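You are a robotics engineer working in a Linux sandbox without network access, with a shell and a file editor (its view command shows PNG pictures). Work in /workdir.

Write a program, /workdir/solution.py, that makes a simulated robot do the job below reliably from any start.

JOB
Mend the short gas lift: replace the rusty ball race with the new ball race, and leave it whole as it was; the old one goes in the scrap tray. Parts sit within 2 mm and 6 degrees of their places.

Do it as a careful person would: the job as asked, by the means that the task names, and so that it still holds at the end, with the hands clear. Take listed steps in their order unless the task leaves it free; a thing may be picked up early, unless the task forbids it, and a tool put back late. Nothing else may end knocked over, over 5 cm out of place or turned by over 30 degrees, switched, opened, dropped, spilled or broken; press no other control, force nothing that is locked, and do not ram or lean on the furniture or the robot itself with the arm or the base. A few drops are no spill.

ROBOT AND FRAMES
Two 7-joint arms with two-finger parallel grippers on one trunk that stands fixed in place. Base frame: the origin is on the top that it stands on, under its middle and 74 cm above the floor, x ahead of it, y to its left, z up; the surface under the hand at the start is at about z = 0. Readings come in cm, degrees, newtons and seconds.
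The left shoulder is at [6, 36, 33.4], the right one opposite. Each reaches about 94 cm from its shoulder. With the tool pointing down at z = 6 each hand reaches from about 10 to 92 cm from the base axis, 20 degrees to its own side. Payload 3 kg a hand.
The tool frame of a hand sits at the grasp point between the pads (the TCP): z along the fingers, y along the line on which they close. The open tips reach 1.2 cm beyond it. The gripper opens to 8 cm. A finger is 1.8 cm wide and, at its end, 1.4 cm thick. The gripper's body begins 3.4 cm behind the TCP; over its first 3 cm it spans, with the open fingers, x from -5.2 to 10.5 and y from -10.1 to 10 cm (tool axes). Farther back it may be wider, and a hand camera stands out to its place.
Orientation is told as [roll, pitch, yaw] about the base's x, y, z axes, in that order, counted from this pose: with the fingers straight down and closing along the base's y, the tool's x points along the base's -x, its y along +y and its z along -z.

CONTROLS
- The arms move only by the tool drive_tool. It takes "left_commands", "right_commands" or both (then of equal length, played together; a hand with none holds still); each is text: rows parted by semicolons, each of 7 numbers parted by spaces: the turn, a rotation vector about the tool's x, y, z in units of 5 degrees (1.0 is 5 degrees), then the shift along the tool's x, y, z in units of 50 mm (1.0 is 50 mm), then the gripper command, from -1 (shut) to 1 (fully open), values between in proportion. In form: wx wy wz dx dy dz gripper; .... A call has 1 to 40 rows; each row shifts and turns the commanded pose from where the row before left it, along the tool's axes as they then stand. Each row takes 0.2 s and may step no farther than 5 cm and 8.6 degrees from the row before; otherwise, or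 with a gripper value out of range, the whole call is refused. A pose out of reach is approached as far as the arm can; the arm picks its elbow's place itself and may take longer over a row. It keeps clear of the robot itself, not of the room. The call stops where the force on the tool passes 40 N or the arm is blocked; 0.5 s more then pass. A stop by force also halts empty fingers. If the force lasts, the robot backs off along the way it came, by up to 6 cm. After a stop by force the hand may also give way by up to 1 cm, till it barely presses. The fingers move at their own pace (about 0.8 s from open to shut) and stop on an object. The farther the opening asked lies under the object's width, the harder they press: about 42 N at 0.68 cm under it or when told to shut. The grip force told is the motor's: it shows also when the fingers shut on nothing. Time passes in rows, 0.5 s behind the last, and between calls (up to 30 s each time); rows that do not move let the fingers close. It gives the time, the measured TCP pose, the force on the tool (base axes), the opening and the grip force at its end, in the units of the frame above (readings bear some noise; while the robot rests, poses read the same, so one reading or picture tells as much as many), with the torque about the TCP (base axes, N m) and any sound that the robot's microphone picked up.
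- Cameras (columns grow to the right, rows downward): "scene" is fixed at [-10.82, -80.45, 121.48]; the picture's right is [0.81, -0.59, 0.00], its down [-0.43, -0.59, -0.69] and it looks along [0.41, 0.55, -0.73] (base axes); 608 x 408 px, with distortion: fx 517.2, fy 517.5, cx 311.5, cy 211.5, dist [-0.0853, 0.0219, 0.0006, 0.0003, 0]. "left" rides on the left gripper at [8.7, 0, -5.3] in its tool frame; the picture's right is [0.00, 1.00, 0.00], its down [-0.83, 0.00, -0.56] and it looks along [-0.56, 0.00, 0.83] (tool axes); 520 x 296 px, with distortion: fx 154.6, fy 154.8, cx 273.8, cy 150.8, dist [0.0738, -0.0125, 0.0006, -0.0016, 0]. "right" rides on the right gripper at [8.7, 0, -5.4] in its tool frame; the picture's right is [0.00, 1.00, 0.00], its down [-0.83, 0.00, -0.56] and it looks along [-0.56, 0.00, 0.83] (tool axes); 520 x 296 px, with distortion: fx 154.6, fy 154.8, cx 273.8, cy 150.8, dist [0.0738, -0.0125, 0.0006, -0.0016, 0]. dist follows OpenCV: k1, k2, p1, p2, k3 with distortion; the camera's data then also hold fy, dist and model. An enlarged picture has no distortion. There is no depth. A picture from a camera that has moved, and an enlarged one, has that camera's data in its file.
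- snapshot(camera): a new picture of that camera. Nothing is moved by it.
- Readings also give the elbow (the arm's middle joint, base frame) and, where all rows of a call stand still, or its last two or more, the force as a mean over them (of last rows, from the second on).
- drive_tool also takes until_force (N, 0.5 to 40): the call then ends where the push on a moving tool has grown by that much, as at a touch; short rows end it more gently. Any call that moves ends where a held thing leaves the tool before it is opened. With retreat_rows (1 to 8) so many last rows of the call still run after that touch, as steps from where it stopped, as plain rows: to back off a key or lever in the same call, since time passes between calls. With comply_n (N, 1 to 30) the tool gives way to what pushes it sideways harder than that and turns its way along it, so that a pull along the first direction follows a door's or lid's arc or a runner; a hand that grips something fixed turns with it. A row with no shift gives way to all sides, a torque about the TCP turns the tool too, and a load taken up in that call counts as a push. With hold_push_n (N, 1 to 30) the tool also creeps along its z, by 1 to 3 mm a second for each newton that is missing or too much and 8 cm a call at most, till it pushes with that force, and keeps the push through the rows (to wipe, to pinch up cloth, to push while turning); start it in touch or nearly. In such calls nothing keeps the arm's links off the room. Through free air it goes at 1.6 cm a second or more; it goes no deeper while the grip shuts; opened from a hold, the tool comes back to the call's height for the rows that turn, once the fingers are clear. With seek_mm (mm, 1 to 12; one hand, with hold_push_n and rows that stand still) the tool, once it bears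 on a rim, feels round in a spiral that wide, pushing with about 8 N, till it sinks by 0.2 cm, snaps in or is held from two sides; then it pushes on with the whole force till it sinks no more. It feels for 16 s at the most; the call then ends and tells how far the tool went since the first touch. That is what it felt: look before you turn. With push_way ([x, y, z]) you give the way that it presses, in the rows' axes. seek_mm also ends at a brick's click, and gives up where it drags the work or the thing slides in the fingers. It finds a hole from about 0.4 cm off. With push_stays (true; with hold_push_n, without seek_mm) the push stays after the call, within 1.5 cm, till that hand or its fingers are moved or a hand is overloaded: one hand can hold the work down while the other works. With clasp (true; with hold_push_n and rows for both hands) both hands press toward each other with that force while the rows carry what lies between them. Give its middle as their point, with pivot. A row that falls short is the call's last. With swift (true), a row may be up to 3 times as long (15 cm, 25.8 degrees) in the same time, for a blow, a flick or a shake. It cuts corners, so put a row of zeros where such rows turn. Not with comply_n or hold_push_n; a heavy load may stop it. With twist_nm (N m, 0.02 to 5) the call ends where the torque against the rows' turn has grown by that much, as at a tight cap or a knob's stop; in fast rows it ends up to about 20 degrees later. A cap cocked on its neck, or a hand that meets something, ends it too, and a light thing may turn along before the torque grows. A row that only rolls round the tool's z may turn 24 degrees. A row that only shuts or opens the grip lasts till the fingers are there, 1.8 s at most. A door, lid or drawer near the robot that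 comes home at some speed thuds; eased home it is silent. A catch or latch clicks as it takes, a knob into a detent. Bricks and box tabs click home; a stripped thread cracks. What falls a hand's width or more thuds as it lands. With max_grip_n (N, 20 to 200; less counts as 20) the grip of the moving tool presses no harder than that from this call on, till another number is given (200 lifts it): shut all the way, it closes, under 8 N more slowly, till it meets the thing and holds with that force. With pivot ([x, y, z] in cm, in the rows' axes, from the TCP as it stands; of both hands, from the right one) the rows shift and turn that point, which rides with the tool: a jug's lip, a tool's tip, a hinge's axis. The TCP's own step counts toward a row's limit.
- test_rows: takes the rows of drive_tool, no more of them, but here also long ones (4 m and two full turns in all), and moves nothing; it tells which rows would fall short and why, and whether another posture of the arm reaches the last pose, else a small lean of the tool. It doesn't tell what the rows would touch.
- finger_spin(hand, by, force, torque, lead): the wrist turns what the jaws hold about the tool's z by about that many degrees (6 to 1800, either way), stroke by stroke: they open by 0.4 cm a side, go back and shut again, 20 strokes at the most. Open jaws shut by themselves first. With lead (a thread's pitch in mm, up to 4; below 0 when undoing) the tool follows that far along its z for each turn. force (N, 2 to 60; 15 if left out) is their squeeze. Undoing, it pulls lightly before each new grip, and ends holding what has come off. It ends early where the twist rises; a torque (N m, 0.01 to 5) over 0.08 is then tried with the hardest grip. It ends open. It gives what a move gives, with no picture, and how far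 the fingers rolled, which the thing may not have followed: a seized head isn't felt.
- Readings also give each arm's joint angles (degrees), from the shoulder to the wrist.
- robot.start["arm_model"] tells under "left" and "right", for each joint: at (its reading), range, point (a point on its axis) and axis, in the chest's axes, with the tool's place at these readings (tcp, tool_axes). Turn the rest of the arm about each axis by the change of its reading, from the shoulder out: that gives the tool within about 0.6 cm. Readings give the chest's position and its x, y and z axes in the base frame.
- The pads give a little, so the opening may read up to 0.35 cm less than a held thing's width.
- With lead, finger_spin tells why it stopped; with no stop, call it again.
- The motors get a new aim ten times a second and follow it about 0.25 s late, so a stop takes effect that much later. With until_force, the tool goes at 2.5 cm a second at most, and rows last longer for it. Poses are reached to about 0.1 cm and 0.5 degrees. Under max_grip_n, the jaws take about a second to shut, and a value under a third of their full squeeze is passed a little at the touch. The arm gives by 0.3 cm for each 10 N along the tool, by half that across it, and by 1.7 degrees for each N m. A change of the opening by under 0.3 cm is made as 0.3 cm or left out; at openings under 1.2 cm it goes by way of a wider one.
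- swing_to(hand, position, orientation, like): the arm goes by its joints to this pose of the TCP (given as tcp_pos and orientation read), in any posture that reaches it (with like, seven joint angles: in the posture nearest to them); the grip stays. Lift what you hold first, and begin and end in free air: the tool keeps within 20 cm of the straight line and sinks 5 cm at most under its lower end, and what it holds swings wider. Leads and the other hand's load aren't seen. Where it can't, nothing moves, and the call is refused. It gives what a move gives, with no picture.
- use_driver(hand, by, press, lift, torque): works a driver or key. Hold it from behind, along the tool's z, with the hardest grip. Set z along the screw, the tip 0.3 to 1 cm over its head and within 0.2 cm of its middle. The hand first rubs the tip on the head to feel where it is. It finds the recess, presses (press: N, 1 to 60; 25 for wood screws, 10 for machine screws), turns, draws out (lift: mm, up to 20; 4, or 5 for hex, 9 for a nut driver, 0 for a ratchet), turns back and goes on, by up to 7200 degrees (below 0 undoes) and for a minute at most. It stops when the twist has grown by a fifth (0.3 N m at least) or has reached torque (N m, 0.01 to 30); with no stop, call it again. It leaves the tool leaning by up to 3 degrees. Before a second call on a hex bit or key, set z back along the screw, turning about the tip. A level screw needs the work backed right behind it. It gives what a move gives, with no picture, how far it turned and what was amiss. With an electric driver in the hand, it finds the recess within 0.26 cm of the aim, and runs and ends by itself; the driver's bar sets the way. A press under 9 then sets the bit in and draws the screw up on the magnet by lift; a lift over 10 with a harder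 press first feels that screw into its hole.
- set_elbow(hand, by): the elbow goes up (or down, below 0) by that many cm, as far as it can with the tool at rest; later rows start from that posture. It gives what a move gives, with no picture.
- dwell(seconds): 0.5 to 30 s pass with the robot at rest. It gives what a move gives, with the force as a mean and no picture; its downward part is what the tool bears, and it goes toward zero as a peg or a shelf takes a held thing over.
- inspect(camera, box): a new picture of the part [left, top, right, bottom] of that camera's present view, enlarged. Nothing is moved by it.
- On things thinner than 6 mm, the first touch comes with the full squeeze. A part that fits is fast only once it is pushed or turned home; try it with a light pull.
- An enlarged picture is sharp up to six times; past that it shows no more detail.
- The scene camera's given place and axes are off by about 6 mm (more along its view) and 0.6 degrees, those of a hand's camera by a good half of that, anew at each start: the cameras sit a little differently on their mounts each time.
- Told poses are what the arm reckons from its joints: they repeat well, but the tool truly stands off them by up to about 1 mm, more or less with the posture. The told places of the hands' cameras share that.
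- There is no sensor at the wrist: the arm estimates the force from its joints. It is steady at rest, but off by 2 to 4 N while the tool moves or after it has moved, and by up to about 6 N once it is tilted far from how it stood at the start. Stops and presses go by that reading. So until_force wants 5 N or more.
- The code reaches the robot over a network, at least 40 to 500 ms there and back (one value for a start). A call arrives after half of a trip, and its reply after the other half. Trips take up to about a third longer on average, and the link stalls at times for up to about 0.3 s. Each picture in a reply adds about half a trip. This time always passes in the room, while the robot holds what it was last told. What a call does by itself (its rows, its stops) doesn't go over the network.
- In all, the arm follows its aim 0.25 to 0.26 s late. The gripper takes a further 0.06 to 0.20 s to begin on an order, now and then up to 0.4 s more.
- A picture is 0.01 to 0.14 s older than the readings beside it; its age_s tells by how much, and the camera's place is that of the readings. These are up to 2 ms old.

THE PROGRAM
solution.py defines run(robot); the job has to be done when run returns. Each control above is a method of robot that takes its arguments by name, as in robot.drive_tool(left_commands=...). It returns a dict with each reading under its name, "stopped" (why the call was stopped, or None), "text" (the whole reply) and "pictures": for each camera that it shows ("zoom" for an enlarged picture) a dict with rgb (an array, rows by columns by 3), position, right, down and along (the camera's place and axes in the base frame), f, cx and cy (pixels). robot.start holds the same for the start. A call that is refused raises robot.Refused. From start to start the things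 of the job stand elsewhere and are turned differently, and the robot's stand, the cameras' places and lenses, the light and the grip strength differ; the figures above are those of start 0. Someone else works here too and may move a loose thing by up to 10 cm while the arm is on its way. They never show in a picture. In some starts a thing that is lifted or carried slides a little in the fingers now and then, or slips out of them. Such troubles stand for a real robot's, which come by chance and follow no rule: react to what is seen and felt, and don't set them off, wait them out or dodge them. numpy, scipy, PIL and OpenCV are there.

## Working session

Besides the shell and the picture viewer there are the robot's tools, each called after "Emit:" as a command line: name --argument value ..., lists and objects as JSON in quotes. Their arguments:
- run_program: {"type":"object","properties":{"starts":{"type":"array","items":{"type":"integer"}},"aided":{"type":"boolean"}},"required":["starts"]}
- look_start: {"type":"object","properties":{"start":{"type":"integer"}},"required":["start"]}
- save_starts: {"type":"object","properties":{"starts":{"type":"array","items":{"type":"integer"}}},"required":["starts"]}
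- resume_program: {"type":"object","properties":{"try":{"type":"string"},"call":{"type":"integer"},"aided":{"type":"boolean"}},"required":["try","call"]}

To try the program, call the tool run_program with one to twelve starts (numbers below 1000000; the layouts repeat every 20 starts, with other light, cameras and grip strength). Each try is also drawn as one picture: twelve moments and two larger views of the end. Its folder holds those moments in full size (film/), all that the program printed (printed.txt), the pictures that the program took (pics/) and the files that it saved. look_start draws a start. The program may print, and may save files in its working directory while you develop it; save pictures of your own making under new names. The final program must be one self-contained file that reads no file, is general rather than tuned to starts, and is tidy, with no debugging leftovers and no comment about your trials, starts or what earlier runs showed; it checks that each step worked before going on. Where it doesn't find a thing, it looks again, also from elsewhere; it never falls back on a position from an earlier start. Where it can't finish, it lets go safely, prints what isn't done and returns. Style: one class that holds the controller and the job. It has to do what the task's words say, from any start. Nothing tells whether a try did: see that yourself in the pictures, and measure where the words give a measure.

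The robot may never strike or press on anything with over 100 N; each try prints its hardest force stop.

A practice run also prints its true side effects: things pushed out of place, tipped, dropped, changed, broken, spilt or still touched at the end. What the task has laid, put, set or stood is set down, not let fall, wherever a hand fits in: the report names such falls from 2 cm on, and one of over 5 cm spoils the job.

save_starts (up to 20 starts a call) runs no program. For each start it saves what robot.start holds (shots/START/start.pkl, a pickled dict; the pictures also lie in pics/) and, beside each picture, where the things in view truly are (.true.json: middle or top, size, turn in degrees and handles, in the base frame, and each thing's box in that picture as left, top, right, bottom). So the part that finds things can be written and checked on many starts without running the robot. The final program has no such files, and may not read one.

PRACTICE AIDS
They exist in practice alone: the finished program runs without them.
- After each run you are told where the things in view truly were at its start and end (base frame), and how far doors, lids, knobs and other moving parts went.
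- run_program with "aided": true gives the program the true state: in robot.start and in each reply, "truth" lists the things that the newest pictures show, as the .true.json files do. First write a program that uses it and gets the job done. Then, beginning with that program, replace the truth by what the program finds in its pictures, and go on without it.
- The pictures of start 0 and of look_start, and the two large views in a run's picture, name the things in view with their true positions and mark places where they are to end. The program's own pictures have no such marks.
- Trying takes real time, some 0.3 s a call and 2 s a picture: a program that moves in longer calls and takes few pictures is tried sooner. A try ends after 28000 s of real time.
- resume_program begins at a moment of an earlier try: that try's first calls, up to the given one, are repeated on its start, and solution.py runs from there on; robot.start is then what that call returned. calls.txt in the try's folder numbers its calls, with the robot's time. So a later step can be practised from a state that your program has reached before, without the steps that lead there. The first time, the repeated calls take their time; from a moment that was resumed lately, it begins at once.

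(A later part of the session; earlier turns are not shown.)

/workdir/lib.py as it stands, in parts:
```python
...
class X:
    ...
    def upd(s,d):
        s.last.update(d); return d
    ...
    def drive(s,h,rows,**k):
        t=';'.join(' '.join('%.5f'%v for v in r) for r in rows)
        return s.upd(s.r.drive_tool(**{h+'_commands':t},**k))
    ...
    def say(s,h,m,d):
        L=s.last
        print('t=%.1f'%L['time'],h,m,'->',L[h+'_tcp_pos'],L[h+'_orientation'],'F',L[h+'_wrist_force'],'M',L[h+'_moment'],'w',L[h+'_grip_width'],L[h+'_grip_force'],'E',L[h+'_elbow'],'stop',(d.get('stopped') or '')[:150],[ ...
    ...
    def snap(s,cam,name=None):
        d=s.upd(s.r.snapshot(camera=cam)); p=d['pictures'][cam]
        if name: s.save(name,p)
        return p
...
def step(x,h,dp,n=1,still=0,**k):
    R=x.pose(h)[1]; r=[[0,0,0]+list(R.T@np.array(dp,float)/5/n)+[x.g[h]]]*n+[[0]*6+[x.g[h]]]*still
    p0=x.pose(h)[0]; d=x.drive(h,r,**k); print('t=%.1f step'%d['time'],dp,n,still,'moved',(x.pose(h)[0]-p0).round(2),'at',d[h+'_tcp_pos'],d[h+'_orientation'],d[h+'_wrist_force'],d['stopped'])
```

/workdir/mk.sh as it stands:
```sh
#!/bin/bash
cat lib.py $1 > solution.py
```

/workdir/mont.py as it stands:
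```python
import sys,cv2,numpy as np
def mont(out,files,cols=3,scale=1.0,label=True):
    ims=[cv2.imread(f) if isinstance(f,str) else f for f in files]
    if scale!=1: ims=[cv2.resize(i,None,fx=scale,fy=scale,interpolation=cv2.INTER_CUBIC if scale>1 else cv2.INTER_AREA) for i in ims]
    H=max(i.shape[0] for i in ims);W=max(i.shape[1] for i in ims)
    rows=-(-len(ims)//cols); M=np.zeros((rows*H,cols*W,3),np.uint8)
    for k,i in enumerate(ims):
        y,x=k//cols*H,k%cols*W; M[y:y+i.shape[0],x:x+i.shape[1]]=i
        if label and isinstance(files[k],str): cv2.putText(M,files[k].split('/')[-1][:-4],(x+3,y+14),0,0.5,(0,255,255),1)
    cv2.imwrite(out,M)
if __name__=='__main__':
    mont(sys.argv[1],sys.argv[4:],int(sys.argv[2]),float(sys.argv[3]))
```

View /workdir/v/a.png

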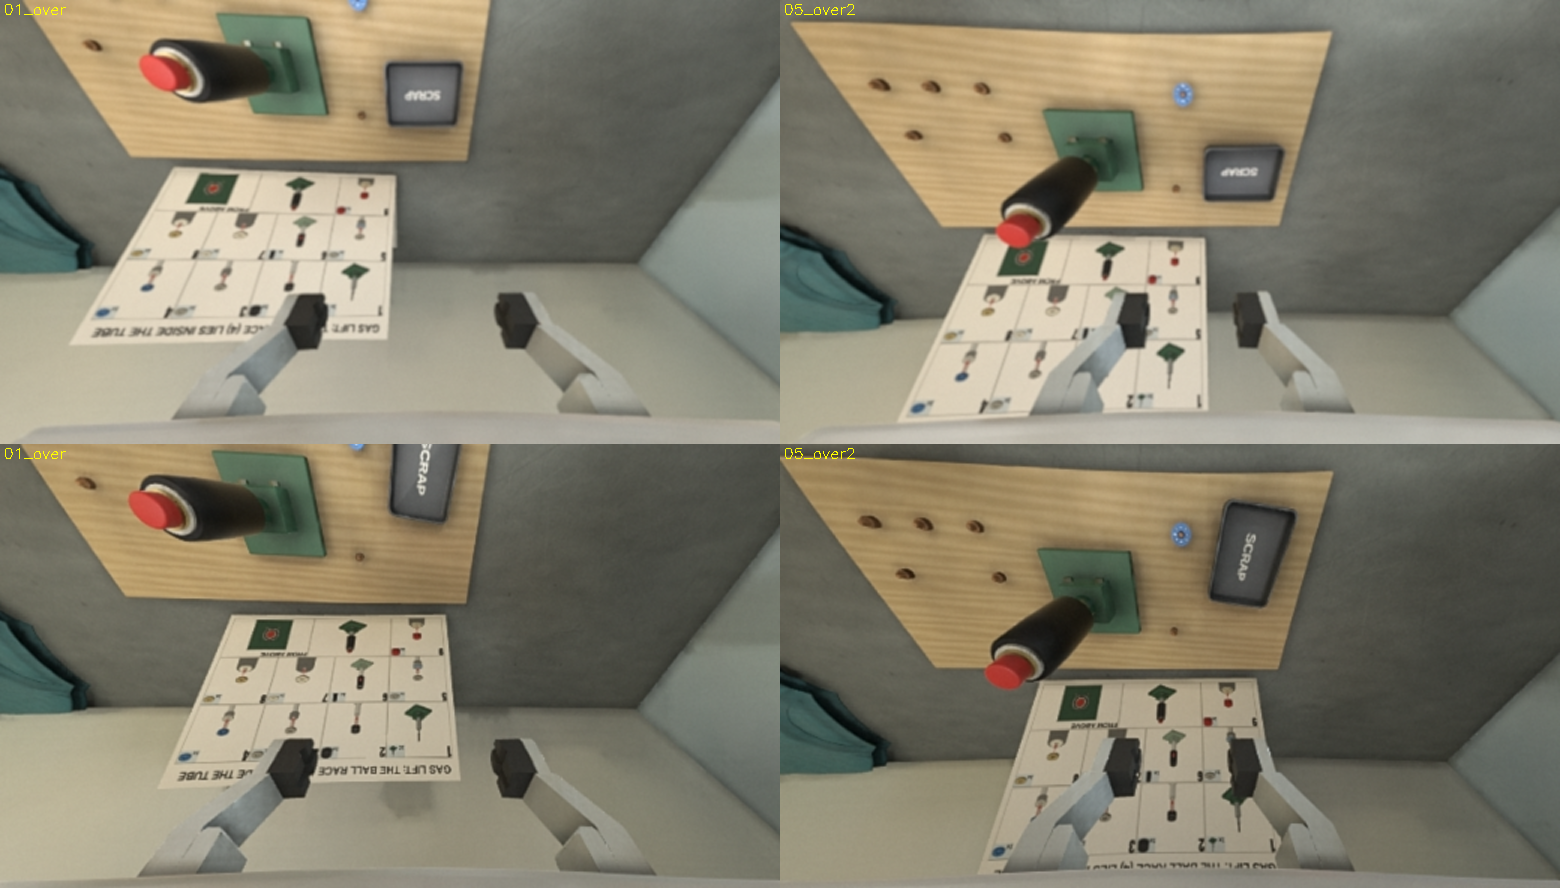

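```bash
cd /workdir; cat > e10.py <<'EOF'
H='left'
def run(robot):
    x=X(robot); x.g[H]=-1
    t0=x.last['time']
    def look(tag):
        x.snap(H); print(tag,'t=%.1f'%(x.last['time']-t0),x.last[H+'_tcp_pos'],[(t['centre'],t['tilt'],t['yaw']) for t in x.last['truth'] if t['name'] in('thrust washer','outer tube','rusty ball race')])
    look('start')
    step(x,H,[0,0,13.1],14)
    for i in range(14):
        look(i)
        d=x.upd(robot.dwell(seconds=1))
        if 'heard' in d['text']: print('%.1f'%(d['time']-t0),[l for l in d['text'].split('\n') if l.startswith('heard')],d[H+'_grip_width']); break
EOF
./mk.sh e10.py
```

```text
(no output)
```

Emit:
resume_program --try "012_start13" --call 69 --aided true

```text
start 13: the program ran to its end; ended at 94 s after 16 calls; force stops 0; side effects: lift tube is still touched; picture: runs/016_start13/film.png
truly, at the start (base frame, cm): new ball race middle [24.0, -9.0, 2.0], turned -90.0 degrees; outer tube middle [32.0, -22.0, 15.5], turned -90.0 degrees; nylon washer middle [32.0, -22.0, 20.6], turned -90.0 degrees; end washer middle [32.0, -22.0, 21.0], turned -90.0 degrees; retaining cap middle [32.0, -22.0, 22.0], turned -90.0 degrees; lift scrap top [35.0, 0.0, 1.3], turned -90.0 degrees; gas lift leaflet middle [59.3, -23.4, 13.3], turned -94.0 degrees; scrap tray middle [35.0, 0.0, 2.2], turned -90.0 degrees
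truly, at the end (base frame, cm): rubber bumper middle [32.0, -22.0, 18.5], turned -90.0 degrees; thrust washer middle [32.0, -22.0, 19.3], turned -90.0 degrees; new ball race middle [24.0, -9.0, 2.0], turned -90.0 degrees; thrust washer middle [13.3, 4.7, 0.7], turned -84.0 degrees; outer tube middle [32.0, -22.0, 28.6], turned -90.0 degrees; nylon washer middle [55.1, 16.1, 0.2], turned -122.0 degrees; end washer middle [51.0, 16.0, 0.2], turned -90.0 degrees; retaining cap middle [46.0, 16.1, 0.8], turned -103.0 degrees; rusty ball race middle [32.0, -22.0, 19.7], turned -90.0 degrees; lift scrap top [35.0, 0.0, 1.3], turned -90.0 degrees; clamped gas spring middle [32.0, -22.0, 11.6], turned -90.0 degrees; gas lift kit board middle [32.0, -22.0, 1.3], turned -90.0 degrees; gas lift leaflet middle [59.3, -23.4, 13.3], turned -94.0 degrees; scrap tray middle [35.0, 0.0, 2.2], turned -90.0 degrees
start t=0.0 [32.01, -21.99, 19.59] [([32.0, -22.0, 15.5], 0, -90.0)]
t=82.3 step [0, 0, 13.1] 14 0 moved [ 0.000e+00 -1.000e-02  1.312e+01] at [32.01, -22.0, 32.71] [0.0, -0.1, 0.1] [-0.5, 0.6, -2.4] None
0 t=3.4 [32.01, -22.0, 32.71] [([32.0, -22.0, 19.3], 0, -90.0), ([32.0, -22.0, 33.1], 0, -90.0), ([32.0, -22.0, 28.6], 0, -90.0), ([32.0, -22.0, 19.7], 0, -90.0)]
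1 t=5.1 [32.0, -22.0, 32.74] [([32.0, -22.0, 33.2], 0, -90.0), ([32.0, -22.0, 28.6], 0, -90.0), ([32.0, -22.0, 19.7], 0, -90.0)]
2 t=6.7 [32.01, -22.0, 32.75] [([32.0, -22.0, 33.2], 0, -90.0), ([32.0, -22.0, 28.6], 0, -90.0), ([32.0, -22.0, 19.7], 0, -90.0)]
3 t=8.3 [32.0, -22.0, 32.75] [([32.0, -22.0, 33.2], 0, -90.0), ([32.0, -22.0, 28.6], 0, -90.0), ([32.0, -22.0, 19.7], 0, -90.0)]
4 t=10.0 [32.0, -22.0, 32.75] [([32.0, -22.0, 33.2], 0, -90.0), ([32.0, -22.0, 28.6], 0, -90.0), ([32.0, -22.0, 19.7], 0, -90.0)]
5 t=11.6 [32.01, -22.0, 32.75] [([32.0, -22.0, 33.2], 0, -90.0), ([32.0, -22.0, 28.6], 0, -90.0), ([32.0, -22.0, 19.7], 0, -90.0)]
6 t=13.3 [32.01, -22.0, 32.75] [([32.0, -22.0, 33.2], 0, -90.0), ([32.0, -22.0, 28.6], 0, -90.0), ([32.0, -22.0, 19.7], 0, -90.0)]
14.9 ['heard: thud'] 4.8
```

```bash
cd /workdir; for s in 2 3 4 5 7 9 12 6 8 10 11 13; do echo $s; grep -v '^$' runs/012_start$s/printed.txt | grep -B2 -m1 'gripped nylon' | head -2| cut -c1-150; done; cat > e10.py <<'EOF'
H='left'
def run(robot):
    x=X(robot); x.g[H]=-1
    t0=x.last['time']
    def look(tag):
        x.snap(H); print(tag,'t=%.1f'%(x.last['time']-t0),x.last[H+'_tcp_pos'],[(t['name'][:3],t['centre'],t['tilt'],t['yaw']) for t in x.last['truth'] if t['name'] in('thrust washer','outer tube','rusty ball race')])
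    x.drive(H,[[0,0,1,0,0,0,-1]]*2)
    step(x,H,[0,0,13.1],14)
    look('up')
    step(x,H,[-3,0,2],2)
    look('up')
EOF
./mk.sh e10.py
```

```text
2
t=55.8 move [ 32.   -22.    21.73] [31.99, -22.02, 21.75] [0.0, 0.0, 0.1] F [-0.5, 1.4, -2.0] w 4.55 0.1 
t=57.4 move [ 32.   -22.    21.73] [31.98, -22.0, 21.75] [0.0, 0.0, 0.1] F [-0.9, 2.9, -1.9] w 3.25 37.1 
3
t=76.7 move [ 32.   -22.    21.73] [32.01, -22.05, 21.7] [0.1, 0.0, 0.1] F [0.4, -1.4, 1.9] w 4.58 0.1 
t=79.4 move [ 32.   -22.    21.73] [32.01, -22.03, 21.7] [0.1, 0.0, 0.1] F [0.1, -1.4, 1.9] w 3.27 34.1 
4
t=59.3 move [ 32.   -22.    21.73] [32.01, -22.0, 21.75] [0.0, 0.0, 0.0] F [-0.7, 0.1, 1.4] w 4.55 0.1 
t=61.1 move [ 32.   -22.    21.73] [32.0, -22.0, 21.74] [0.0, 0.0, 0.0] F [-0.5, 0.0, 1.2] w 3.26 36.5 
5
t=78.9 move [ 32.   -17.    21.73] [32.0, -17.0, 21.72] [0.0, 0.0, 0.0] F [0.0, 0.5, 2.6] w 4.56 0.1 
t=81.5 move [ 32.   -17.    21.73] [32.0, -17.0, 21.73] [0.0, 0.0, 0.0] F [0.0, 0.6, 2.7] w 3.27 32.3 
7
t=72.0 move [ 32.   -17.    21.73] [32.05, -17.0, 21.79] [0.0, 0.0, 0.0] F [2.0, -0.2, 1.2] w 4.54 0.1 
t=74.4 move [ 32.   -17.    21.73] [32.05, -17.0, 21.8] [0.0, 0.0, 0.0] F [2.0, 0.0, 1.3] w 3.26 35.6 
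9
t=54.3 move [ 32.   -22.    21.73] [32.03, -21.99, 21.81] [0.0, -0.1, 0.0] F [-0.7, 0.9, 1.3] w 4.56 0.0 
t=56.0 move [ 32.   -22.    21.73] [32.04, -21.98, 21.73] [0.0, -0.1, 0.0] F [-1.0, 0.9, -0.3] w 3.26 35.1 
12
t=56.5 move [ 32.   -22.    21.73] [32.05, -22.02, 21.71] [0.1, 0.0, -0.1] F [-0.6, 0.5, 1.2] w 4.55 0.0 
t=58.3 move [ 32.   -22.    21.73] [32.05, -22.01, 21.72] [0.2, 0.0, -0.1] F [-0.5, 1.9, 1.7] w 3.25 40.8 
6
t=71.1 move [ 32.   -22.    21.73] [31.98, -22.02, 21.75] [0.0, -0.1, -0.1] F [-0.8, 1.8, 0.1] w 4.55 0.0 
t=73.0 move [ 32.   -22.    21.73] [31.98, -22.02, 21.77] [0.0, -0.1, -0.1] F [-1.7, 1.1, -0.4] w 3.25 33.7 
8
t=53.3 move [ 32.   -22.    21.73] [31.96, -22.02, 21.69] [0.1, 0.1, 0.1] F [0.9, 0.2, 0.9] w 4.58 0.1 
t=54.9 move [ 32.   -22.    21.73] [31.95, -22.01, 21.7] [0.2, 0.1, 0.1] F [1.1, 0.4, 0.9] w 3.25 35.3 
10
t=53.8 move [ 32.   -17.    21.73] [32.01, -17.02, 21.75] [0.2, 0.0, 0.0] F [-1.1, -0.5, 1.3] w 4.55 0.0 
t=55.4 move [ 32.   -17.    21.73] [32.01, -17.0, 21.76] [0.2, 0.0, 0.0] F [-1.5, -0.4, 1.2] w 3.26 38.7 
11
t=61.4 move [ 32.   -22.    21.73] [32.01, -21.99, 21.75] [0.0, 0.0, 0.0] F [0.9, -0.9, 1.4] w 4.55 0.2 
t=62.9 move [ 32.   -22.    21.73] [32.01, -21.99, 21.77] [0.0, 0.0, 0.1] F [1.0, -0.9, 1.5] w 3.27 38.9 
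13
t=54.2 move [ 32.   -22.    21.73] [32.0, -22.01, 21.77] [0.0, -0.1, 0.0] F [0.1, 0.2, 1.3] w 4.54 0.1 
t=55.9 move [ 32.   -22.    21.73] [32.0, -22.01, 21.77] [0.0, -0.1, 0.0] F [0.2, 0.4, 1.3] w 3.26 34.9 
```

Emit:
resume_program --try "012_start13" --call 69 --aided true

```text
start 13: the program ran to its end; ended at 84 s after 5 calls; force stops 0; side effects: lift tube is still touched; picture: runs/017_start13/film.png
truly, at the start (base frame, cm): new ball race middle [24.0, -9.0, 2.0], turned -90.0 degrees; outer tube middle [32.0, -22.0, 15.5], turned -90.0 degrees; nylon washer middle [32.0, -22.0, 20.6], turned -90.0 degrees; end washer middle [32.0, -22.0, 21.0], turned -90.0 degrees; retaining cap middle [32.0, -22.0, 22.0], turned -90.0 degrees; lift scrap top [35.0, 0.0, 1.3], turned -90.0 degrees; gas lift leaflet middle [59.3, -23.4, 13.3], turned -94.0 degrees; scrap tray middle [35.0, 0.0, 2.2], turned -90.0 degrees
truly, at the end (base frame, cm): rubber bumper middle [32.0, -22.0, 18.5], turned -100.0 degrees; thrust washer middle [32.0, -22.0, 19.3], turned -100.0 degrees; new ball race middle [24.0, -9.0, 2.0], turned -90.0 degrees; thrust washer middle [29.0, -22.0, 35.1], turned -100.0 degrees; outer tube middle [29.0, -22.0, 30.6], turned -100.0 degrees; nylon washer middle [55.1, 16.1, 0.2], turned -122.0 degrees; end washer middle [51.0, 16.0, 0.2], turned -90.0 degrees; retaining cap middle [46.0, 16.1, 0.8], turned -103.0 degrees; rusty ball race middle [32.0, -22.0, 19.7], turned -100.0 degrees; lift scrap top [35.0, 0.0, 1.3], turned -90.0 degrees; clamped gas spring middle [32.0, -22.0, 11.6], turned -90.0 degrees; gas lift kit board middle [32.0, -22.0, 1.3], turned -90.0 degrees; gas lift leaflet middle [59.3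, -23.4, 13.3], turned -94.0 degrees; scrap tray middle [35.0, 0.0, 2.2], turned -90.0 degrees
t=83.2 step [0, 0, 13.1] 14 0 moved [-4.000e-02  1.000e-02  1.324e+01] at [31.95, -21.99, 32.83] [0.0, -0.1, -10.0] [-1.5, 0.1, -1.8] None
up t=4.3 [31.95, -21.99, 32.83] [('thr', [32.0, -22.0, 19.3], 0, -100.0), ('thr', [32.0, -22.0, 33.2], 0, -100.0), ('out', [32.0, -22.0, 28.7], 0, -100.0), ('rus', [32.0, -22.0, 19.7], 0, -100.0)]
t=84.2 step [-3, 0, 2] 2 0 moved [-2.93 -0.01  1.99] at [29.02, -22.0, 34.82] [0.1, -0.1, -10.0] [0.1, 1.7, -2.2] None
up t=5.3 [29.02, -22.0, 34.82] [('thr', [29.0, -22.0, 35.2], 0, -100.0), ('out', [29.0, -22.0, 30.6], 0, -100.0)]
```

Emit:
resume_program --try "012_start6" --call 69 --aided true

```text
start 6: the program ran to its end; ended at 107 s after 5 calls; force stops 0; side effects: lift tube is still touched; picture: runs/018_start6/film.png
truly, at the start (base frame, cm): new ball race middle [24.0, -9.0, 2.0], turned -90.0 degrees; outer tube middle [32.0, -22.0, 15.5], turned -90.0 degrees; nylon washer middle [32.0, -22.0, 20.6], turned -90.0 degrees; end washer middle [32.0, -22.0, 21.0], turned -90.0 degrees; retaining cap middle [32.0, -22.0, 22.0], turned -90.0 degrees; lift scrap top [35.0, 0.0, 1.3], turned -90.0 degrees; gas lift leaflet middle [59.5, -24.6, 13.3], turned -95.0 degrees
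truly, at the end (base frame, cm): rubber bumper middle [32.0, -22.0, 18.5], turned -100.0 degrees; thrust washer middle [32.0, -22.0, 19.3], turned -100.0 degrees; new ball race middle [24.0, -9.0, 2.0], turned -90.0 degrees; thrust washer middle [29.0, -22.0, 35.2], turned -100.0 degrees; outer tube middle [29.0, -22.0, 30.6], turned -100.0 degrees; nylon washer middle [55.9, 16.1, 0.2], turned -92.0 degrees; end washer middle [51.0, 15.9, 0.2], turned -90.0 degrees; retaining cap middle [46.0, 16.1, 0.8], turned -103.0 degrees; rusty ball race middle [32.0, -22.0, 19.7], turned -100.0 degrees; lift scrap top [35.0, 0.0, 1.3], turned -90.0 degrees; clamped gas spring middle [32.0, -22.0, 11.6], turned -90.0 degrees; gas lift kit board middle [32.0, -22.0, 1.3], turned -90.0 degrees; gas lift leaflet middle [59.5, -24.6, 13.3], turned -95.0 degrees; scrap tray middle [35.0, 0.0, 2.2], turned -90.0 degrees
t=104.3 step [0, 0, 13.1] 14 0 moved [1.000e-02 2.000e-02 1.312e+01] at [31.99, -21.99, 32.73] [0.0, -0.1, -9.9] [-1.8, 0.7, -4.5] None
up t=4.8 [31.99, -21.99, 32.73] [('thr', [32.0, -22.0, 19.3], 0, -100.0), ('thr', [32.0, -22.0, 33.1], 0, -100.0), ('out', [32.0, -22.0, 28.6], 0, -100.0), ('rus', [32.0, -22.0, 19.7], 0, -100.0)]
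t=106.1 step [-3, 0, 2] 2 0 moved [-3.03 -0.03  2.08] at [28.96, -22.02, 34.81] [0.0, -0.1, -10.0] [-2.3, 0.5, -2.5] None
up t=6.6 [28.96, -22.02, 34.81] [('thr', [29.0, -22.0, 35.2], 0, -100.0), ('out', [29.0, -22.0, 30.6], 0, -100.0)]
```

```bash
cd /workdir; cat > e10.py <<'EOF'
H='left'
def run(robot):
    x=X(robot); x.g[H]=-1
    t0=x.last['time']
    def look(tag):
        x.snap(H); print(tag,'t=%.1f'%(x.last['time']-t0),x.last[H+'_tcp_pos'],[(t['name'][:3],t['centre'],t['tilt'],t['yaw']) for t in x.last['truth'] if t['name'] in('thrust washer','outer tube','rusty ball race')])
    step(x,H,[0,0,2.15],3)
    step(x,H,[0,0.3,0],1)
    step(x,H,[0,-0.6,0],2)
    step(x,H,[0,0.3,0],1)
    step(x,H,[0,0,11],12)
    look('up')
    step(x,H,[-3,0,2],2)
    look('up')
EOF
./mk.sh e10.py; ls runs/010_start1 | grep lost; ls runs/012_start12 | grep lost;  python3 mont.py v/a.png 2 1.5 runs/010_start1/*lost*.png runs/012_start12/*lost*.png
```

```text
46_lost.json
46_lost.png
47_lost2.json
47_lost2.png
22_lost.json
22_lost.png
23_lost2.json
23_lost2.png
24_lost3.json
24_lost3.png
```

Emit:
resume_program --try "012_start13" --call 69 --aided true

```text
start 13: the program ran to its end; ended at 87 s after 8 calls; force stops 0; side effects: lift tube is still touched; picture: runs/019_start13/film.png
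truly, at the start (base frame, cm): new ball race middle [24.0, -9.0, 2.0], turned -90.0 degrees; outer tube middle [32.0, -22.0, 15.5], turned -90.0 degrees; nylon washer middle [32.0, -22.0, 20.6], turned -90.0 degrees; end washer middle [32.0, -22.0, 21.0], turned -90.0 degrees; retaining cap middle [32.0, -22.0, 22.0], turned -90.0 degrees; lift scrap top [35.0, 0.0, 1.3], turned -90.0 degrees; gas lift leaflet middle [59.3, -23.4, 13.3], turned -94.0 degrees; scrap tray middle [35.0, 0.0, 2.2], turned -90.0 degrees
truly, at the end (base frame, cm): rubber bumper middle [32.0, -22.0, 18.5], turned -90.0 degrees; thrust washer middle [32.0, -22.0, 19.3], turned -90.0 degrees; new ball race middle [24.0, -9.0, 2.0], turned -90.0 degrees; thrust washer middle [29.0, -21.9, 35.2], turned -90.0 degrees; outer tube middle [29.0, -22.0, 30.6], turned -90.0 degrees; nylon washer middle [55.1, 16.1, 0.2], turned -122.0 degrees; end washer middle [51.0, 16.0, 0.2], turned -90.0 degrees; retaining cap middle [46.0, 16.1, 0.8], turned -103.0 degrees; rusty ball race middle [32.0, -22.0, 19.7], turned -90.0 degrees; lift scrap top [35.0, 0.0, 1.3], turned -90.0 degrees; clamped gas spring middle [32.0, -22.0, 11.6], turned -90.0 degrees; gas lift kit board middle [32.0, -22.0, 1.3], turned -90.0 degrees; gas lift leaflet middle [59.3, -23.4, 13.3], turned -94.0 degrees; scrap tray middle [35.0, 0.0, 2.2], turned -90.0 degrees
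t=80.0 step [0, 0, 2.15] 3 0 moved [0.01 0.02 2.12] at [32.02, -21.97, 21.71] [0.0, -0.1, 0.0] [-0.9, 1.3, -1.7] None
t=80.8 step [0, 0.3, 0] 1 0 moved [-0.03  0.12  0.07] at [31.99, -21.85, 21.78] [-0.5, -0.1, 0.0] [-0.5, -4.0, -2.0] None
t=81.7 step [0, -0.6, 0] 2 0 moved [ 0.07 -0.28  0.  ] at [32.06, -22.13, 21.78] [0.7, 0.0, 0.1] [-2.0, 6.2, 0.7] None
t=82.5 step [0, 0.3, 0] 1 0 moved [-0.06  0.13  0.01] at [32.0, -22.0, 21.79] [0.0, -0.1, 0.0] [-1.2, 0.9, -1.2] None
t=85.4 step [0, 0, 11] 12 0 moved [-0.02  0.   11.01] at [31.98, -22.0, 32.8] [0.0, -0.1, 0.1] [-1.1, 0.4, -1.5] None
up t=6.5 [31.98, -22.0, 32.8] [('thr', [32.0, -21.9, 33.2], 0, -90.0), ('out', [32.0, -22.0, 28.6], 0, -90.0), ('rus', [32.0, -22.0, 19.7], 0, -90.0)]
t=86.5 step [-3, 0, 2] 2 0 moved [-3.04  0.05  1.93] at [28.94, -21.95, 34.73] [0.1, -0.1, 0.1] [-0.4, 0.5, -0.9] None
up t=7.6 [28.94, -21.95, 34.73] [('thr', [28.9, -21.9, 35.2], 0, -90.0), ('out', [28.9, -22.0, 30.6], 0, -90.0)]
```

Emit:
resume_program --try "012_start6" --call 69 --aided true

```text
start 6: the program ran to its end; ended at 110 s after 8 calls; force stops 0; side effects: lift tube is still touched; picture: runs/020_start6/film.png
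truly, at the start (base frame, cm): new ball race middle [24.0, -9.0, 2.0], turned -90.0 degrees; outer tube middle [32.0, -22.0, 15.5], turned -90.0 degrees; nylon washer middle [32.0, -22.0, 20.6], turned -90.0 degrees; end washer middle [32.0, -22.0, 21.0], turned -90.0 degrees; retaining cap middle [32.0, -22.0, 22.0], turned -90.0 degrees; lift scrap top [35.0, 0.0, 1.3], turned -90.0 degrees; gas lift leaflet middle [59.5, -24.6, 13.3], turned -95.0 degrees
truly, at the end (base frame, cm): rubber bumper middle [32.0, -22.0, 18.5], turned -90.0 degrees; thrust washer middle [32.0, -22.0, 19.2], turned -90.0 degrees; new ball race middle [24.0, -9.0, 2.0], turned -90.0 degrees; thrust washer middle [32.0, -22.0, 20.0], turned -90.0 degrees; outer tube middle [29.0, -22.0, 30.6], turned -90.0 degrees; nylon washer middle [55.9, 16.1, 0.2], turned -92.0 degrees; end washer middle [51.0, 15.9, 0.2], turned -90.0 degrees; retaining cap middle [46.0, 16.1, 0.8], turned -103.0 degrees; rusty ball race middle [32.0, -22.0, 19.6], turned -90.0 degrees; lift scrap top [35.0, 0.0, 1.3], turned -90.0 degrees; clamped gas spring middle [32.0, -22.0, 11.6], turned -90.0 degrees; gas lift kit board middle [32.0, -22.0, 1.3], turned -90.0 degrees; gas lift leaflet middle [59.5, -24.6, 13.3], turned -95.0 degrees; scrap tray middle [35.0, 0.0, 2.2], turned -90.0 degrees
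t=100.9 step [0, 0, 2.15] 3 0 moved [-0.01  0.01  2.17] at [31.98, -21.98, 21.78] [0.0, -0.1, -0.1] [-0.6, 2.4, -0.8] None
t=101.9 step [0, 0.3, 0] 1 0 moved [0.   0.11 0.  ] at [31.98, -21.87, 21.78] [-0.7, -0.1, -0.1] [-0.3, -3.9, -2.6] None
t=103.2 step [0, -0.6, 0] 2 0 moved [ 0.07 -0.3  -0.09] at [32.05, -22.17, 21.69] [0.6, 0.0, -0.1] [-2.5, 3.7, -2.7] None
t=104.2 step [0, 0.3, 0] 1 0 moved [-0.01  0.17  0.05] at [32.04, -22.0, 21.74] [-0.1, 0.0, -0.1] [-1.6, -0.1, -0.7] None
t=107.4 step [0, 0, 11] 12 0 moved [-0.06  0.   11.05] at [31.98, -22.0, 32.79] [0.0, -0.1, 0.0] [-1.8, 2.0, -0.7] None
up t=7.9 [31.98, -22.0, 32.79] [('thr', [32.0, -22.0, 19.2], 0, -90.0), ('thr', [32.0, -22.0, 20.0], 0, -90.0), ('out', [32.0, -22.0, 28.6], 0, -90.0), ('rus', [32.0, -22.0, 19.6], 0, -90.0)]
t=109.4 step [-3, 0, 2] 2 0 moved [-2.99  0.01  2.01] at [28.99, -21.99, 34.8] [0.0, -0.1, -0.1] [-0.7, 1.0, -0.9] None
up t=9.9 [28.99, -21.99, 34.8] [('out', [29.0, -22.0, 30.6], 0, -90.0)]
```

View /workdir/v/a.png

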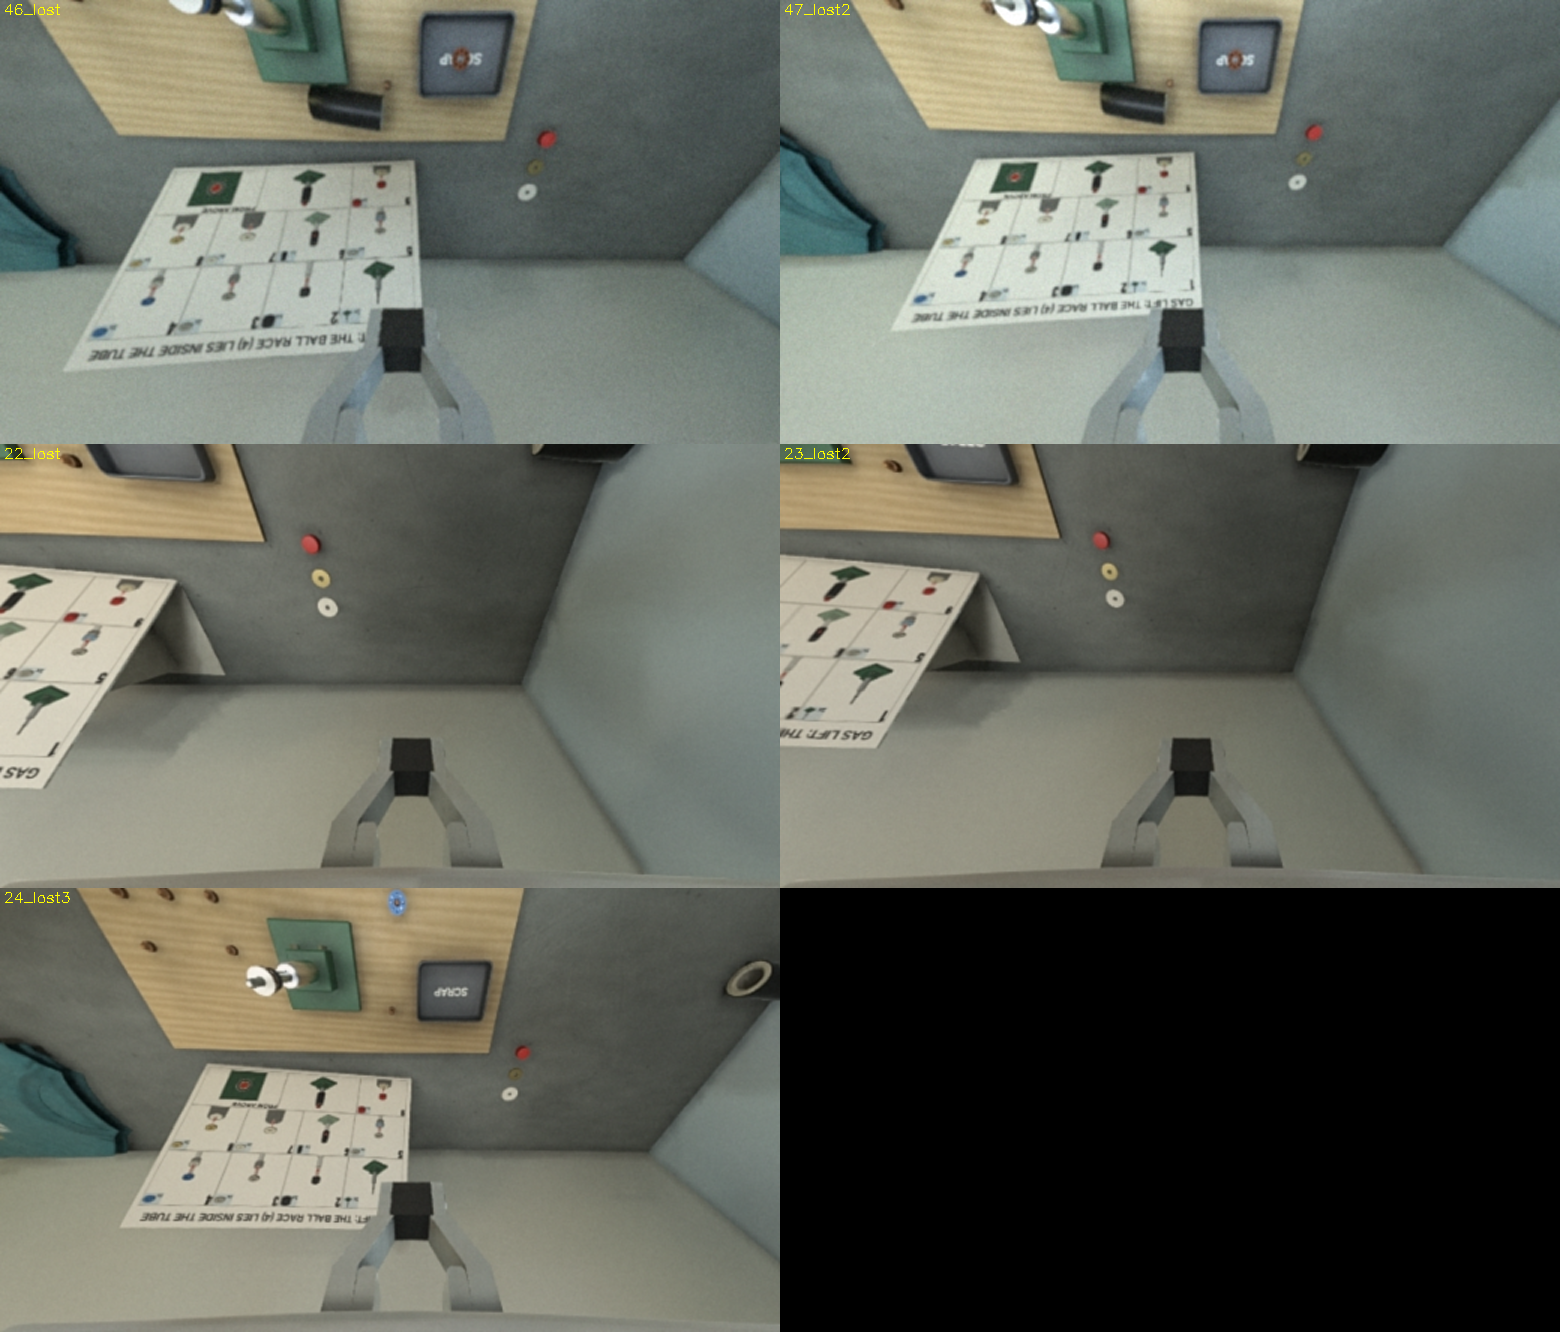

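```bash
cd /workdir; cat > e10.py <<'EOF'
H='left'
def run(robot):
    x=X(robot); x.g[H]=-1
    t0=x.last['time']
    def look(tag):
        x.snap(H); print(tag,'t=%.1f'%(x.last['time']-t0),x.last[H+'_tcp_pos'],[(t['name'][:3],t['centre'],t['tilt'],t['yaw']) for t in x.last['truth'] if t['name'] in('thrust washer','outer tube','rusty ball race')])
    step(x,H,[0,0,2.15],3)
    for a in (2.5,-5,2.5):
        n=2
        d=x.drive(H,[[a/5/n,0,0,0,0,0,-1]]*n,pivot=[0,0,8.5]); x.say(H,'rock',d)
    step(x,H,[0,0,11],12)
    look('up')
    step(x,H,[-3,0,2],2)
    look('up')
EOF
./mk.sh e10.py
```

```text
(no output)
```

Emit:
resume_program --try "012_start13" --call 69 --aided true

```text
start 13: the program ran to its end; ended at 87 s after 8 calls; force stops 0; side effects: lift tube is still touched; picture: runs/021_start13/film.png
truly, at the start (base frame, cm): new ball race middle [24.0, -9.0, 2.0], turned -90.0 degrees; outer tube middle [32.0, -22.0, 15.5], turned -90.0 degrees; nylon washer middle [32.0, -22.0, 20.6], turned -90.0 degrees; end washer middle [32.0, -22.0, 21.0], turned -90.0 degrees; retaining cap middle [32.0, -22.0, 22.0], turned -90.0 degrees; lift scrap top [35.0, 0.0, 1.3], turned -90.0 degrees; gas lift leaflet middle [59.3, -23.4, 13.3], turned -94.0 degrees; scrap tray middle [35.0, 0.0, 2.2], turned -90.0 degrees
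truly, at the end (base frame, cm): rubber bumper middle [32.0, -22.0, 18.5], turned -89.0 degrees; thrust washer middle [32.0, -22.0, 19.2], turned -89.0 degrees; new ball race middle [24.0, -9.0, 2.0], turned -90.0 degrees; thrust washer middle [32.0, -22.0, 20.0], turned -86.0 degrees; outer tube middle [29.0, -22.0, 30.7], turned -90.0 degrees; nylon washer middle [55.1, 16.1, 0.2], turned -122.0 degrees; end washer middle [51.0, 16.0, 0.2], turned -90.0 degrees; retaining cap middle [46.0, 16.1, 0.8], turned -103.0 degrees; rusty ball race middle [32.0, -22.0, 19.6], turned -89.0 degrees; lift scrap top [35.0, 0.0, 1.3], turned -90.0 degrees; clamped gas spring middle [32.0, -22.0, 11.6], turned -90.0 degrees; gas lift kit board middle [32.0, -22.0, 1.3], turned -90.0 degrees; gas lift leaflet middle [59.3, -23.4, 13.3], turned -94.0 degrees; scrap tray middle [35.0, 0.0, 2.2], turned -90.0 degrees
t=80.0 step [0, 0, 2.15] 3 0 moved [0.01 0.02 2.12] at [32.02, -21.97, 21.71] [0.0, -0.1, 0.0] [-0.9, 1.3, -1.7] None
t=81.0 left rock -> [31.99, -21.59, 21.77] [-2.7, 0.0, 0.0] F [-1.4, -1.1, 0.5] M [-0.07, -0.14, 0.05] w 4.77 35.0 E [14.11, 19.19, 60.19] stop  []
t=81.9 left rock -> [32.08, -22.37, 21.74] [2.5, 0.1, 0.1] F [-0.5, 0.5, -1.1] M [0.19, 0.05, 0.03] w 4.77 35.1 E [14.5, 17.6, 58.98] stop  []
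t=82.9 left rock -> [31.96, -22.03, 21.79] [0.1, -0.2, 0.0] F [-0.2, 0.2, -1.1] M [0.02, 0.09, 0.11] w 4.77 35.2 E [14.19, 18.39, 59.7] stop  []
t=85.8 step [0, 0, 11] 12 0 moved [-0.02  0.03 11.  ] at [31.94, -22.0, 32.79] [0.1, -0.2, 0.1] [-0.4, 0.6, -2.3] None
up t=6.9 [31.94, -22.0, 32.79] [('thr', [32.0, -22.0, 20.0], 0, -86.0), ('out', [32.0, -22.0, 28.6], 0, -90.0), ('rus', [32.0, -22.0, 19.6], 0, -89.0)]
t=86.9 step [-3, 0, 2] 2 0 moved [-2.95  0.03  1.99] at [28.99, -21.97, 34.78] [0.1, -0.2, 0.0] [0.1, 0.6, -1.2] None
up t=8.0 [28.99, -21.97, 34.78] [('out', [29.0, -22.0, 30.6], 0, -90.0)]
```

Emit:
resume_program --try "012_start10" --call 69 --aided true

```text
start 10: the program ran to its end; ended at 88 s after 8 calls; force stops 0; side effects: lift tube is still touched; picture: runs/022_start10/film.png
truly, at the start (base frame, cm): new ball race middle [24.0, -4.0, 2.0], turned -90.0 degrees; outer tube middle [32.0, -17.0, 15.5], turned -90.0 degrees; nylon washer middle [32.0, -17.0, 20.6], turned -90.0 degrees; end washer middle [32.0, -17.0, 21.0], turned -90.0 degrees; retaining cap middle [32.0, -17.0, 22.0], turned -90.0 degrees; lift scrap top [35.0, 5.0, 1.3], turned -90.0 degrees; gas lift leaflet middle [59.6, -26.4, 13.3], turned -87.0 degrees
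truly, at the end (base frame, cm): rubber bumper middle [32.0, -17.0, 18.5], turned -90.0 degrees; thrust washer middle [32.0, -17.0, 19.2], turned -90.0 degrees; new ball race middle [24.0, -4.0, 2.0], turned -90.0 degrees; thrust washer middle [32.0, -17.0, 20.0], turned -92.0 degrees; outer tube middle [29.0, -17.0, 30.7], turned -90.0 degrees; nylon washer middle [56.1, 21.0, 0.2], turned -89.0 degrees; end washer middle [51.1, 20.9, 0.2], turned -90.0 degrees; retaining cap middle [46.1, 20.9, 0.8], turned -90.0 degrees; rusty ball race middle [32.0, -17.0, 19.6], turned -90.0 degrees; lift scrap top [35.0, 5.0, 1.3], turned -90.0 degrees; clamped gas spring middle [32.0, -17.0, 11.6], turned -90.0 degrees; gas lift kit board middle [32.0, -17.0, 1.3], turned -90.0 degrees; scrap tray middle [35.0, 5.0, 2.2], turned -90.0 degrees; gas lift leaflet middle [59.6, -26.4, 13.3], turned -87.0 degrees
t=80.4 step [0, 0, 2.15] 3 0 moved [0.02 0.03 2.19] at [32.02, -16.96, 21.74] [0.0, -0.1, 0.1] [-0.2, 2.1, -2.2] None
t=81.4 left rock -> [32.05, -16.64, 21.8] [-2.5, -0.2, 0.0] F [-0.9, -0.3, -1.6] M [0.1, 0.1, 0.01] w 4.77 39.2 E [13.19, 22.39, 62.2] stop  []
t=82.4 left rock -> [32.05, -17.27, 21.76] [2.4, -0.1, 0.1] F [0.5, 0.1, -2.0] M [-0.11, 0.06, 0.0] w 4.77 39.5 E [13.7, 21.1, 61.48] stop  []
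t=83.4 left rock -> [31.97, -17.01, 21.74] [0.0, 0.1, 0.1] F [0.4, 0.3, -2.3] M [0.04, -0.12, 0.23] w 4.77 39.2 E [13.5, 21.78, 61.79] stop  []
t=86.3 step [0, 0, 11] 12 0 moved [ 0.03  0.05 11.08] at [32.0, -16.96, 32.82] [0.0, 0.1, 0.1] [0.3, 1.2, -3.1] None
up t=7.1 [32.0, -16.96, 32.82] [('thr', [32.0, -17.0, 19.2], 0, -90.0), ('thr', [32.0, -17.0, 20.0], 0, -92.0), ('out', [32.0, -17.0, 28.7], 0, -90.0), ('rus', [32.0, -17.0, 19.6], 0, -90.0)]
t=87.5 step [-3, 0, 2] 2 0 moved [-2.95 -0.06  1.94] at [29.05, -17.02, 34.76] [0.0, 0.1, 0.1] [0.8, 2.7, -2.9] None
up t=8.3 [29.05, -17.02, 34.76] [('out', [29.0, -17.0, 30.7], 0, -90.0)]
```

Emit:
resume_program --try "012_start11" --call 69 --aided true

```text
start 11: the program ran to its end; ended at 97 s after 8 calls; force stops 0; side effects: lift tube is still touched; picture: runs/023_start11/film.png
truly, at the start (base frame, cm): new ball race middle [24.0, -9.0, 2.0], turned -90.0 degrees; outer tube middle [32.0, -22.0, 15.5], turned -90.0 degrees; nylon washer middle [32.0, -22.0, 20.6], turned -90.0 degrees; end washer middle [32.0, -22.0, 21.0], turned -90.0 degrees; retaining cap middle [32.0, -22.0, 22.0], turned -90.0 degrees; lift scrap top [35.0, 0.0, 1.3], turned -90.0 degrees
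truly, at the end (base frame, cm): rubber bumper middle [32.0, -22.0, 18.5], turned -90.0 degrees; thrust washer middle [32.0, -22.0, 19.2], turned -90.0 degrees; new ball race middle [24.0, -9.0, 2.0], turned -90.0 degrees; thrust washer middle [32.0, -22.0, 20.0], turned -88.0 degrees; outer tube middle [29.0, -22.0, 30.6], turned -90.0 degrees; nylon washer middle [56.0, 16.0, 0.2], turned -92.0 degrees; end washer middle [51.0, 16.0, 0.2], turned -90.0 degrees; retaining cap middle [46.1, 16.0, 0.8], turned -90.0 degrees; rusty ball race middle [32.0, -22.0, 19.6], turned -90.0 degrees; lift scrap top [35.0, 0.0, 1.3], turned -90.0 degrees; clamped gas spring middle [32.0, -22.0, 11.6], turned -90.0 degrees; gas lift kit board middle [32.0, -22.0, 1.3], turned -90.0 degrees; scrap tray middle [35.0, 0.0, 2.2], turned -90.0 degrees; gas lift leaflet middle [60.8, -30.6, 13.3], turned -86.0 degrees
t=89.5 step [0, 0, 2.15] 3 0 moved [-0.03  0.05  2.17] at [31.98, -21.97, 21.77] [0.0, 0.0, 0.1] [0.0, 0.7, -5.7] None
t=90.5 left rock -> [31.99, -21.6, 21.75] [-2.6, 0.1, 0.0] F [-1.3, -0.1, -3.4] M [0.0, -0.11, -0.11] w 4.78 39.2 E [14.0, 19.1, 60.21] stop  []
t=91.6 left rock -> [31.95, -22.35, 21.77] [2.5, -0.2, 0.0] F [0.7, 0.2, -1.9] M [-0.02, 0.16, -0.11] w 4.78 39.4 E [14.3, 17.59, 59.1] stop  []
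t=92.7 left rock -> [32.01, -21.99, 21.75] [-0.1, 0.1, 0.1] F [0.6, -2.1, -2.2] M [0.25, 0.03, -0.09] w 4.78 38.7 E [14.2, 18.41, 59.61] stop  []
t=95.7 step [0, 0, 11] 12 0 moved [ 0.02 -0.03 11.04] at [32.03, -22.02, 32.79] [0.0, 0.1, 0.0] [2.4, -0.7, -3.0] None
up t=7.5 [32.03, -22.02, 32.79] [('thr', [32.0, -22.0, 20.0], 0, -88.0), ('out', [32.0, -22.0, 28.6], 0, -90.0), ('rus', [32.0, -22.0, 19.6], 0, -90.0)]
t=97.0 step [-3, 0, 2] 2 0 moved [-3.09  0.02  1.96] at [28.94, -22.0, 34.75] [0.0, 0.1, 0.0] [0.0, 1.7, -1.5] None
up t=8.8 [28.94, -22.0, 34.75] [('out', [29.0, -22.0, 30.6], 0, -90.0)]
```

Emit:
resume_program --try "012_start8" --call 69 --aided true

```text
start 8: the program ran to its end; ended at 83 s after 8 calls; force stops 0; side effects: lift tube is still touched; picture: runs/024_start8/film.png
truly, at the start (base frame, cm): new ball race middle [24.0, -9.0, 2.0], turned -90.0 degrees; outer tube middle [32.0, -22.0, 15.5], turned -90.0 degrees; nylon washer middle [32.0, -22.0, 20.6], turned -90.0 degrees; end washer middle [32.0, -22.0, 21.0], turned -90.0 degrees; retaining cap middle [32.0, -22.0, 22.0], turned -90.0 degrees; lift scrap top [26.8, 0.0, 1.3], turned -8.0 degrees
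truly, at the end (base frame, cm): rubber bumper middle [32.0, -22.0, 18.5], turned -90.0 degrees; thrust washer middle [32.0, -22.0, 19.2], turned -90.0 degrees; new ball race middle [24.0, -9.0, 2.0], turned -90.0 degrees; thrust washer middle [32.0, -22.0, 20.0], turned -91.0 degrees; outer tube middle [29.0, -22.0, 30.7], turned -90.0 degrees; nylon washer middle [56.1, 16.0, 0.2], turned -88.0 degrees; end washer middle [51.5, 16.0, 0.2], turned -114.0 degrees; retaining cap middle [46.1, 16.0, 0.8], turned -90.0 degrees; rusty ball race middle [32.0, -22.0, 19.6], turned -90.0 degrees; lift scrap top [26.8, 0.0, 1.3], turned -8.0 degrees; clamped gas spring middle [32.0, -22.0, 11.6], turned -90.0 degrees; gas lift kit board middle [32.0, -22.0, 1.3], turned -90.0 degrees; gas lift leaflet middle [58.3, -15.5, 13.3], turned -89.0 degrees; scrap tray middle [26.8, 0.0, 2.2], turned -8.0 degrees
t=76.3 step [0, 0, 2.15] 3 0 moved [0.02 0.01 2.18] at [31.98, -22.0, 21.72] [0.2, 0.1, 0.1] [1.4, 0.8, -1.9] None
t=77.2 left rock -> [32.02, -21.64, 21.72] [-2.5, 0.0, 0.0] F [0.2, 0.0, -2.2] M [-0.06, -0.01, 0.05] w 4.79 35.1 E [13.99, 19.11, 60.1] stop  []
t=78.2 left rock -> [32.01, -22.31, 21.72] [2.3, 0.0, 0.0] F [0.2, 2.0, -1.9] M [-0.49, 0.14, -0.06] w 4.79 34.7 E [14.32, 17.69, 59.08] stop  []
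t=79.2 left rock -> [31.97, -22.01, 21.78] [0.0, 0.0, 0.0] F [0.7, -0.4, -2.7] M [-0.15, -0.05, 0.0] w 4.79 35.1 E [14.2, 18.41, 59.7] stop  []
t=82.2 step [0, 0, 11] 12 0 moved [ 0.02 -0.03 11.02] at [31.99, -22.04, 32.8] [0.0, 0.0, 0.0] [1.9, 0.9, -3.1] None
up t=7.1 [31.99, -22.04, 32.8] [('thr', [32.0, -22.0, 20.0], 0, -91.0), ('out', [32.0, -22.0, 28.7], 0, -90.0), ('rus', [32.0, -22.0, 19.6], 0, -90.0)]
t=83.2 step [-3, 0, 2] 2 0 moved [-3.07  0.08  1.98] at [28.92, -21.96, 34.78] [0.1, -0.1, 0.0] [1.2, 0.5, -3.2] None
up t=8.1 [28.92, -21.96, 34.78] [('out', [29.0, -22.0, 30.7], 0, -90.0)]
```

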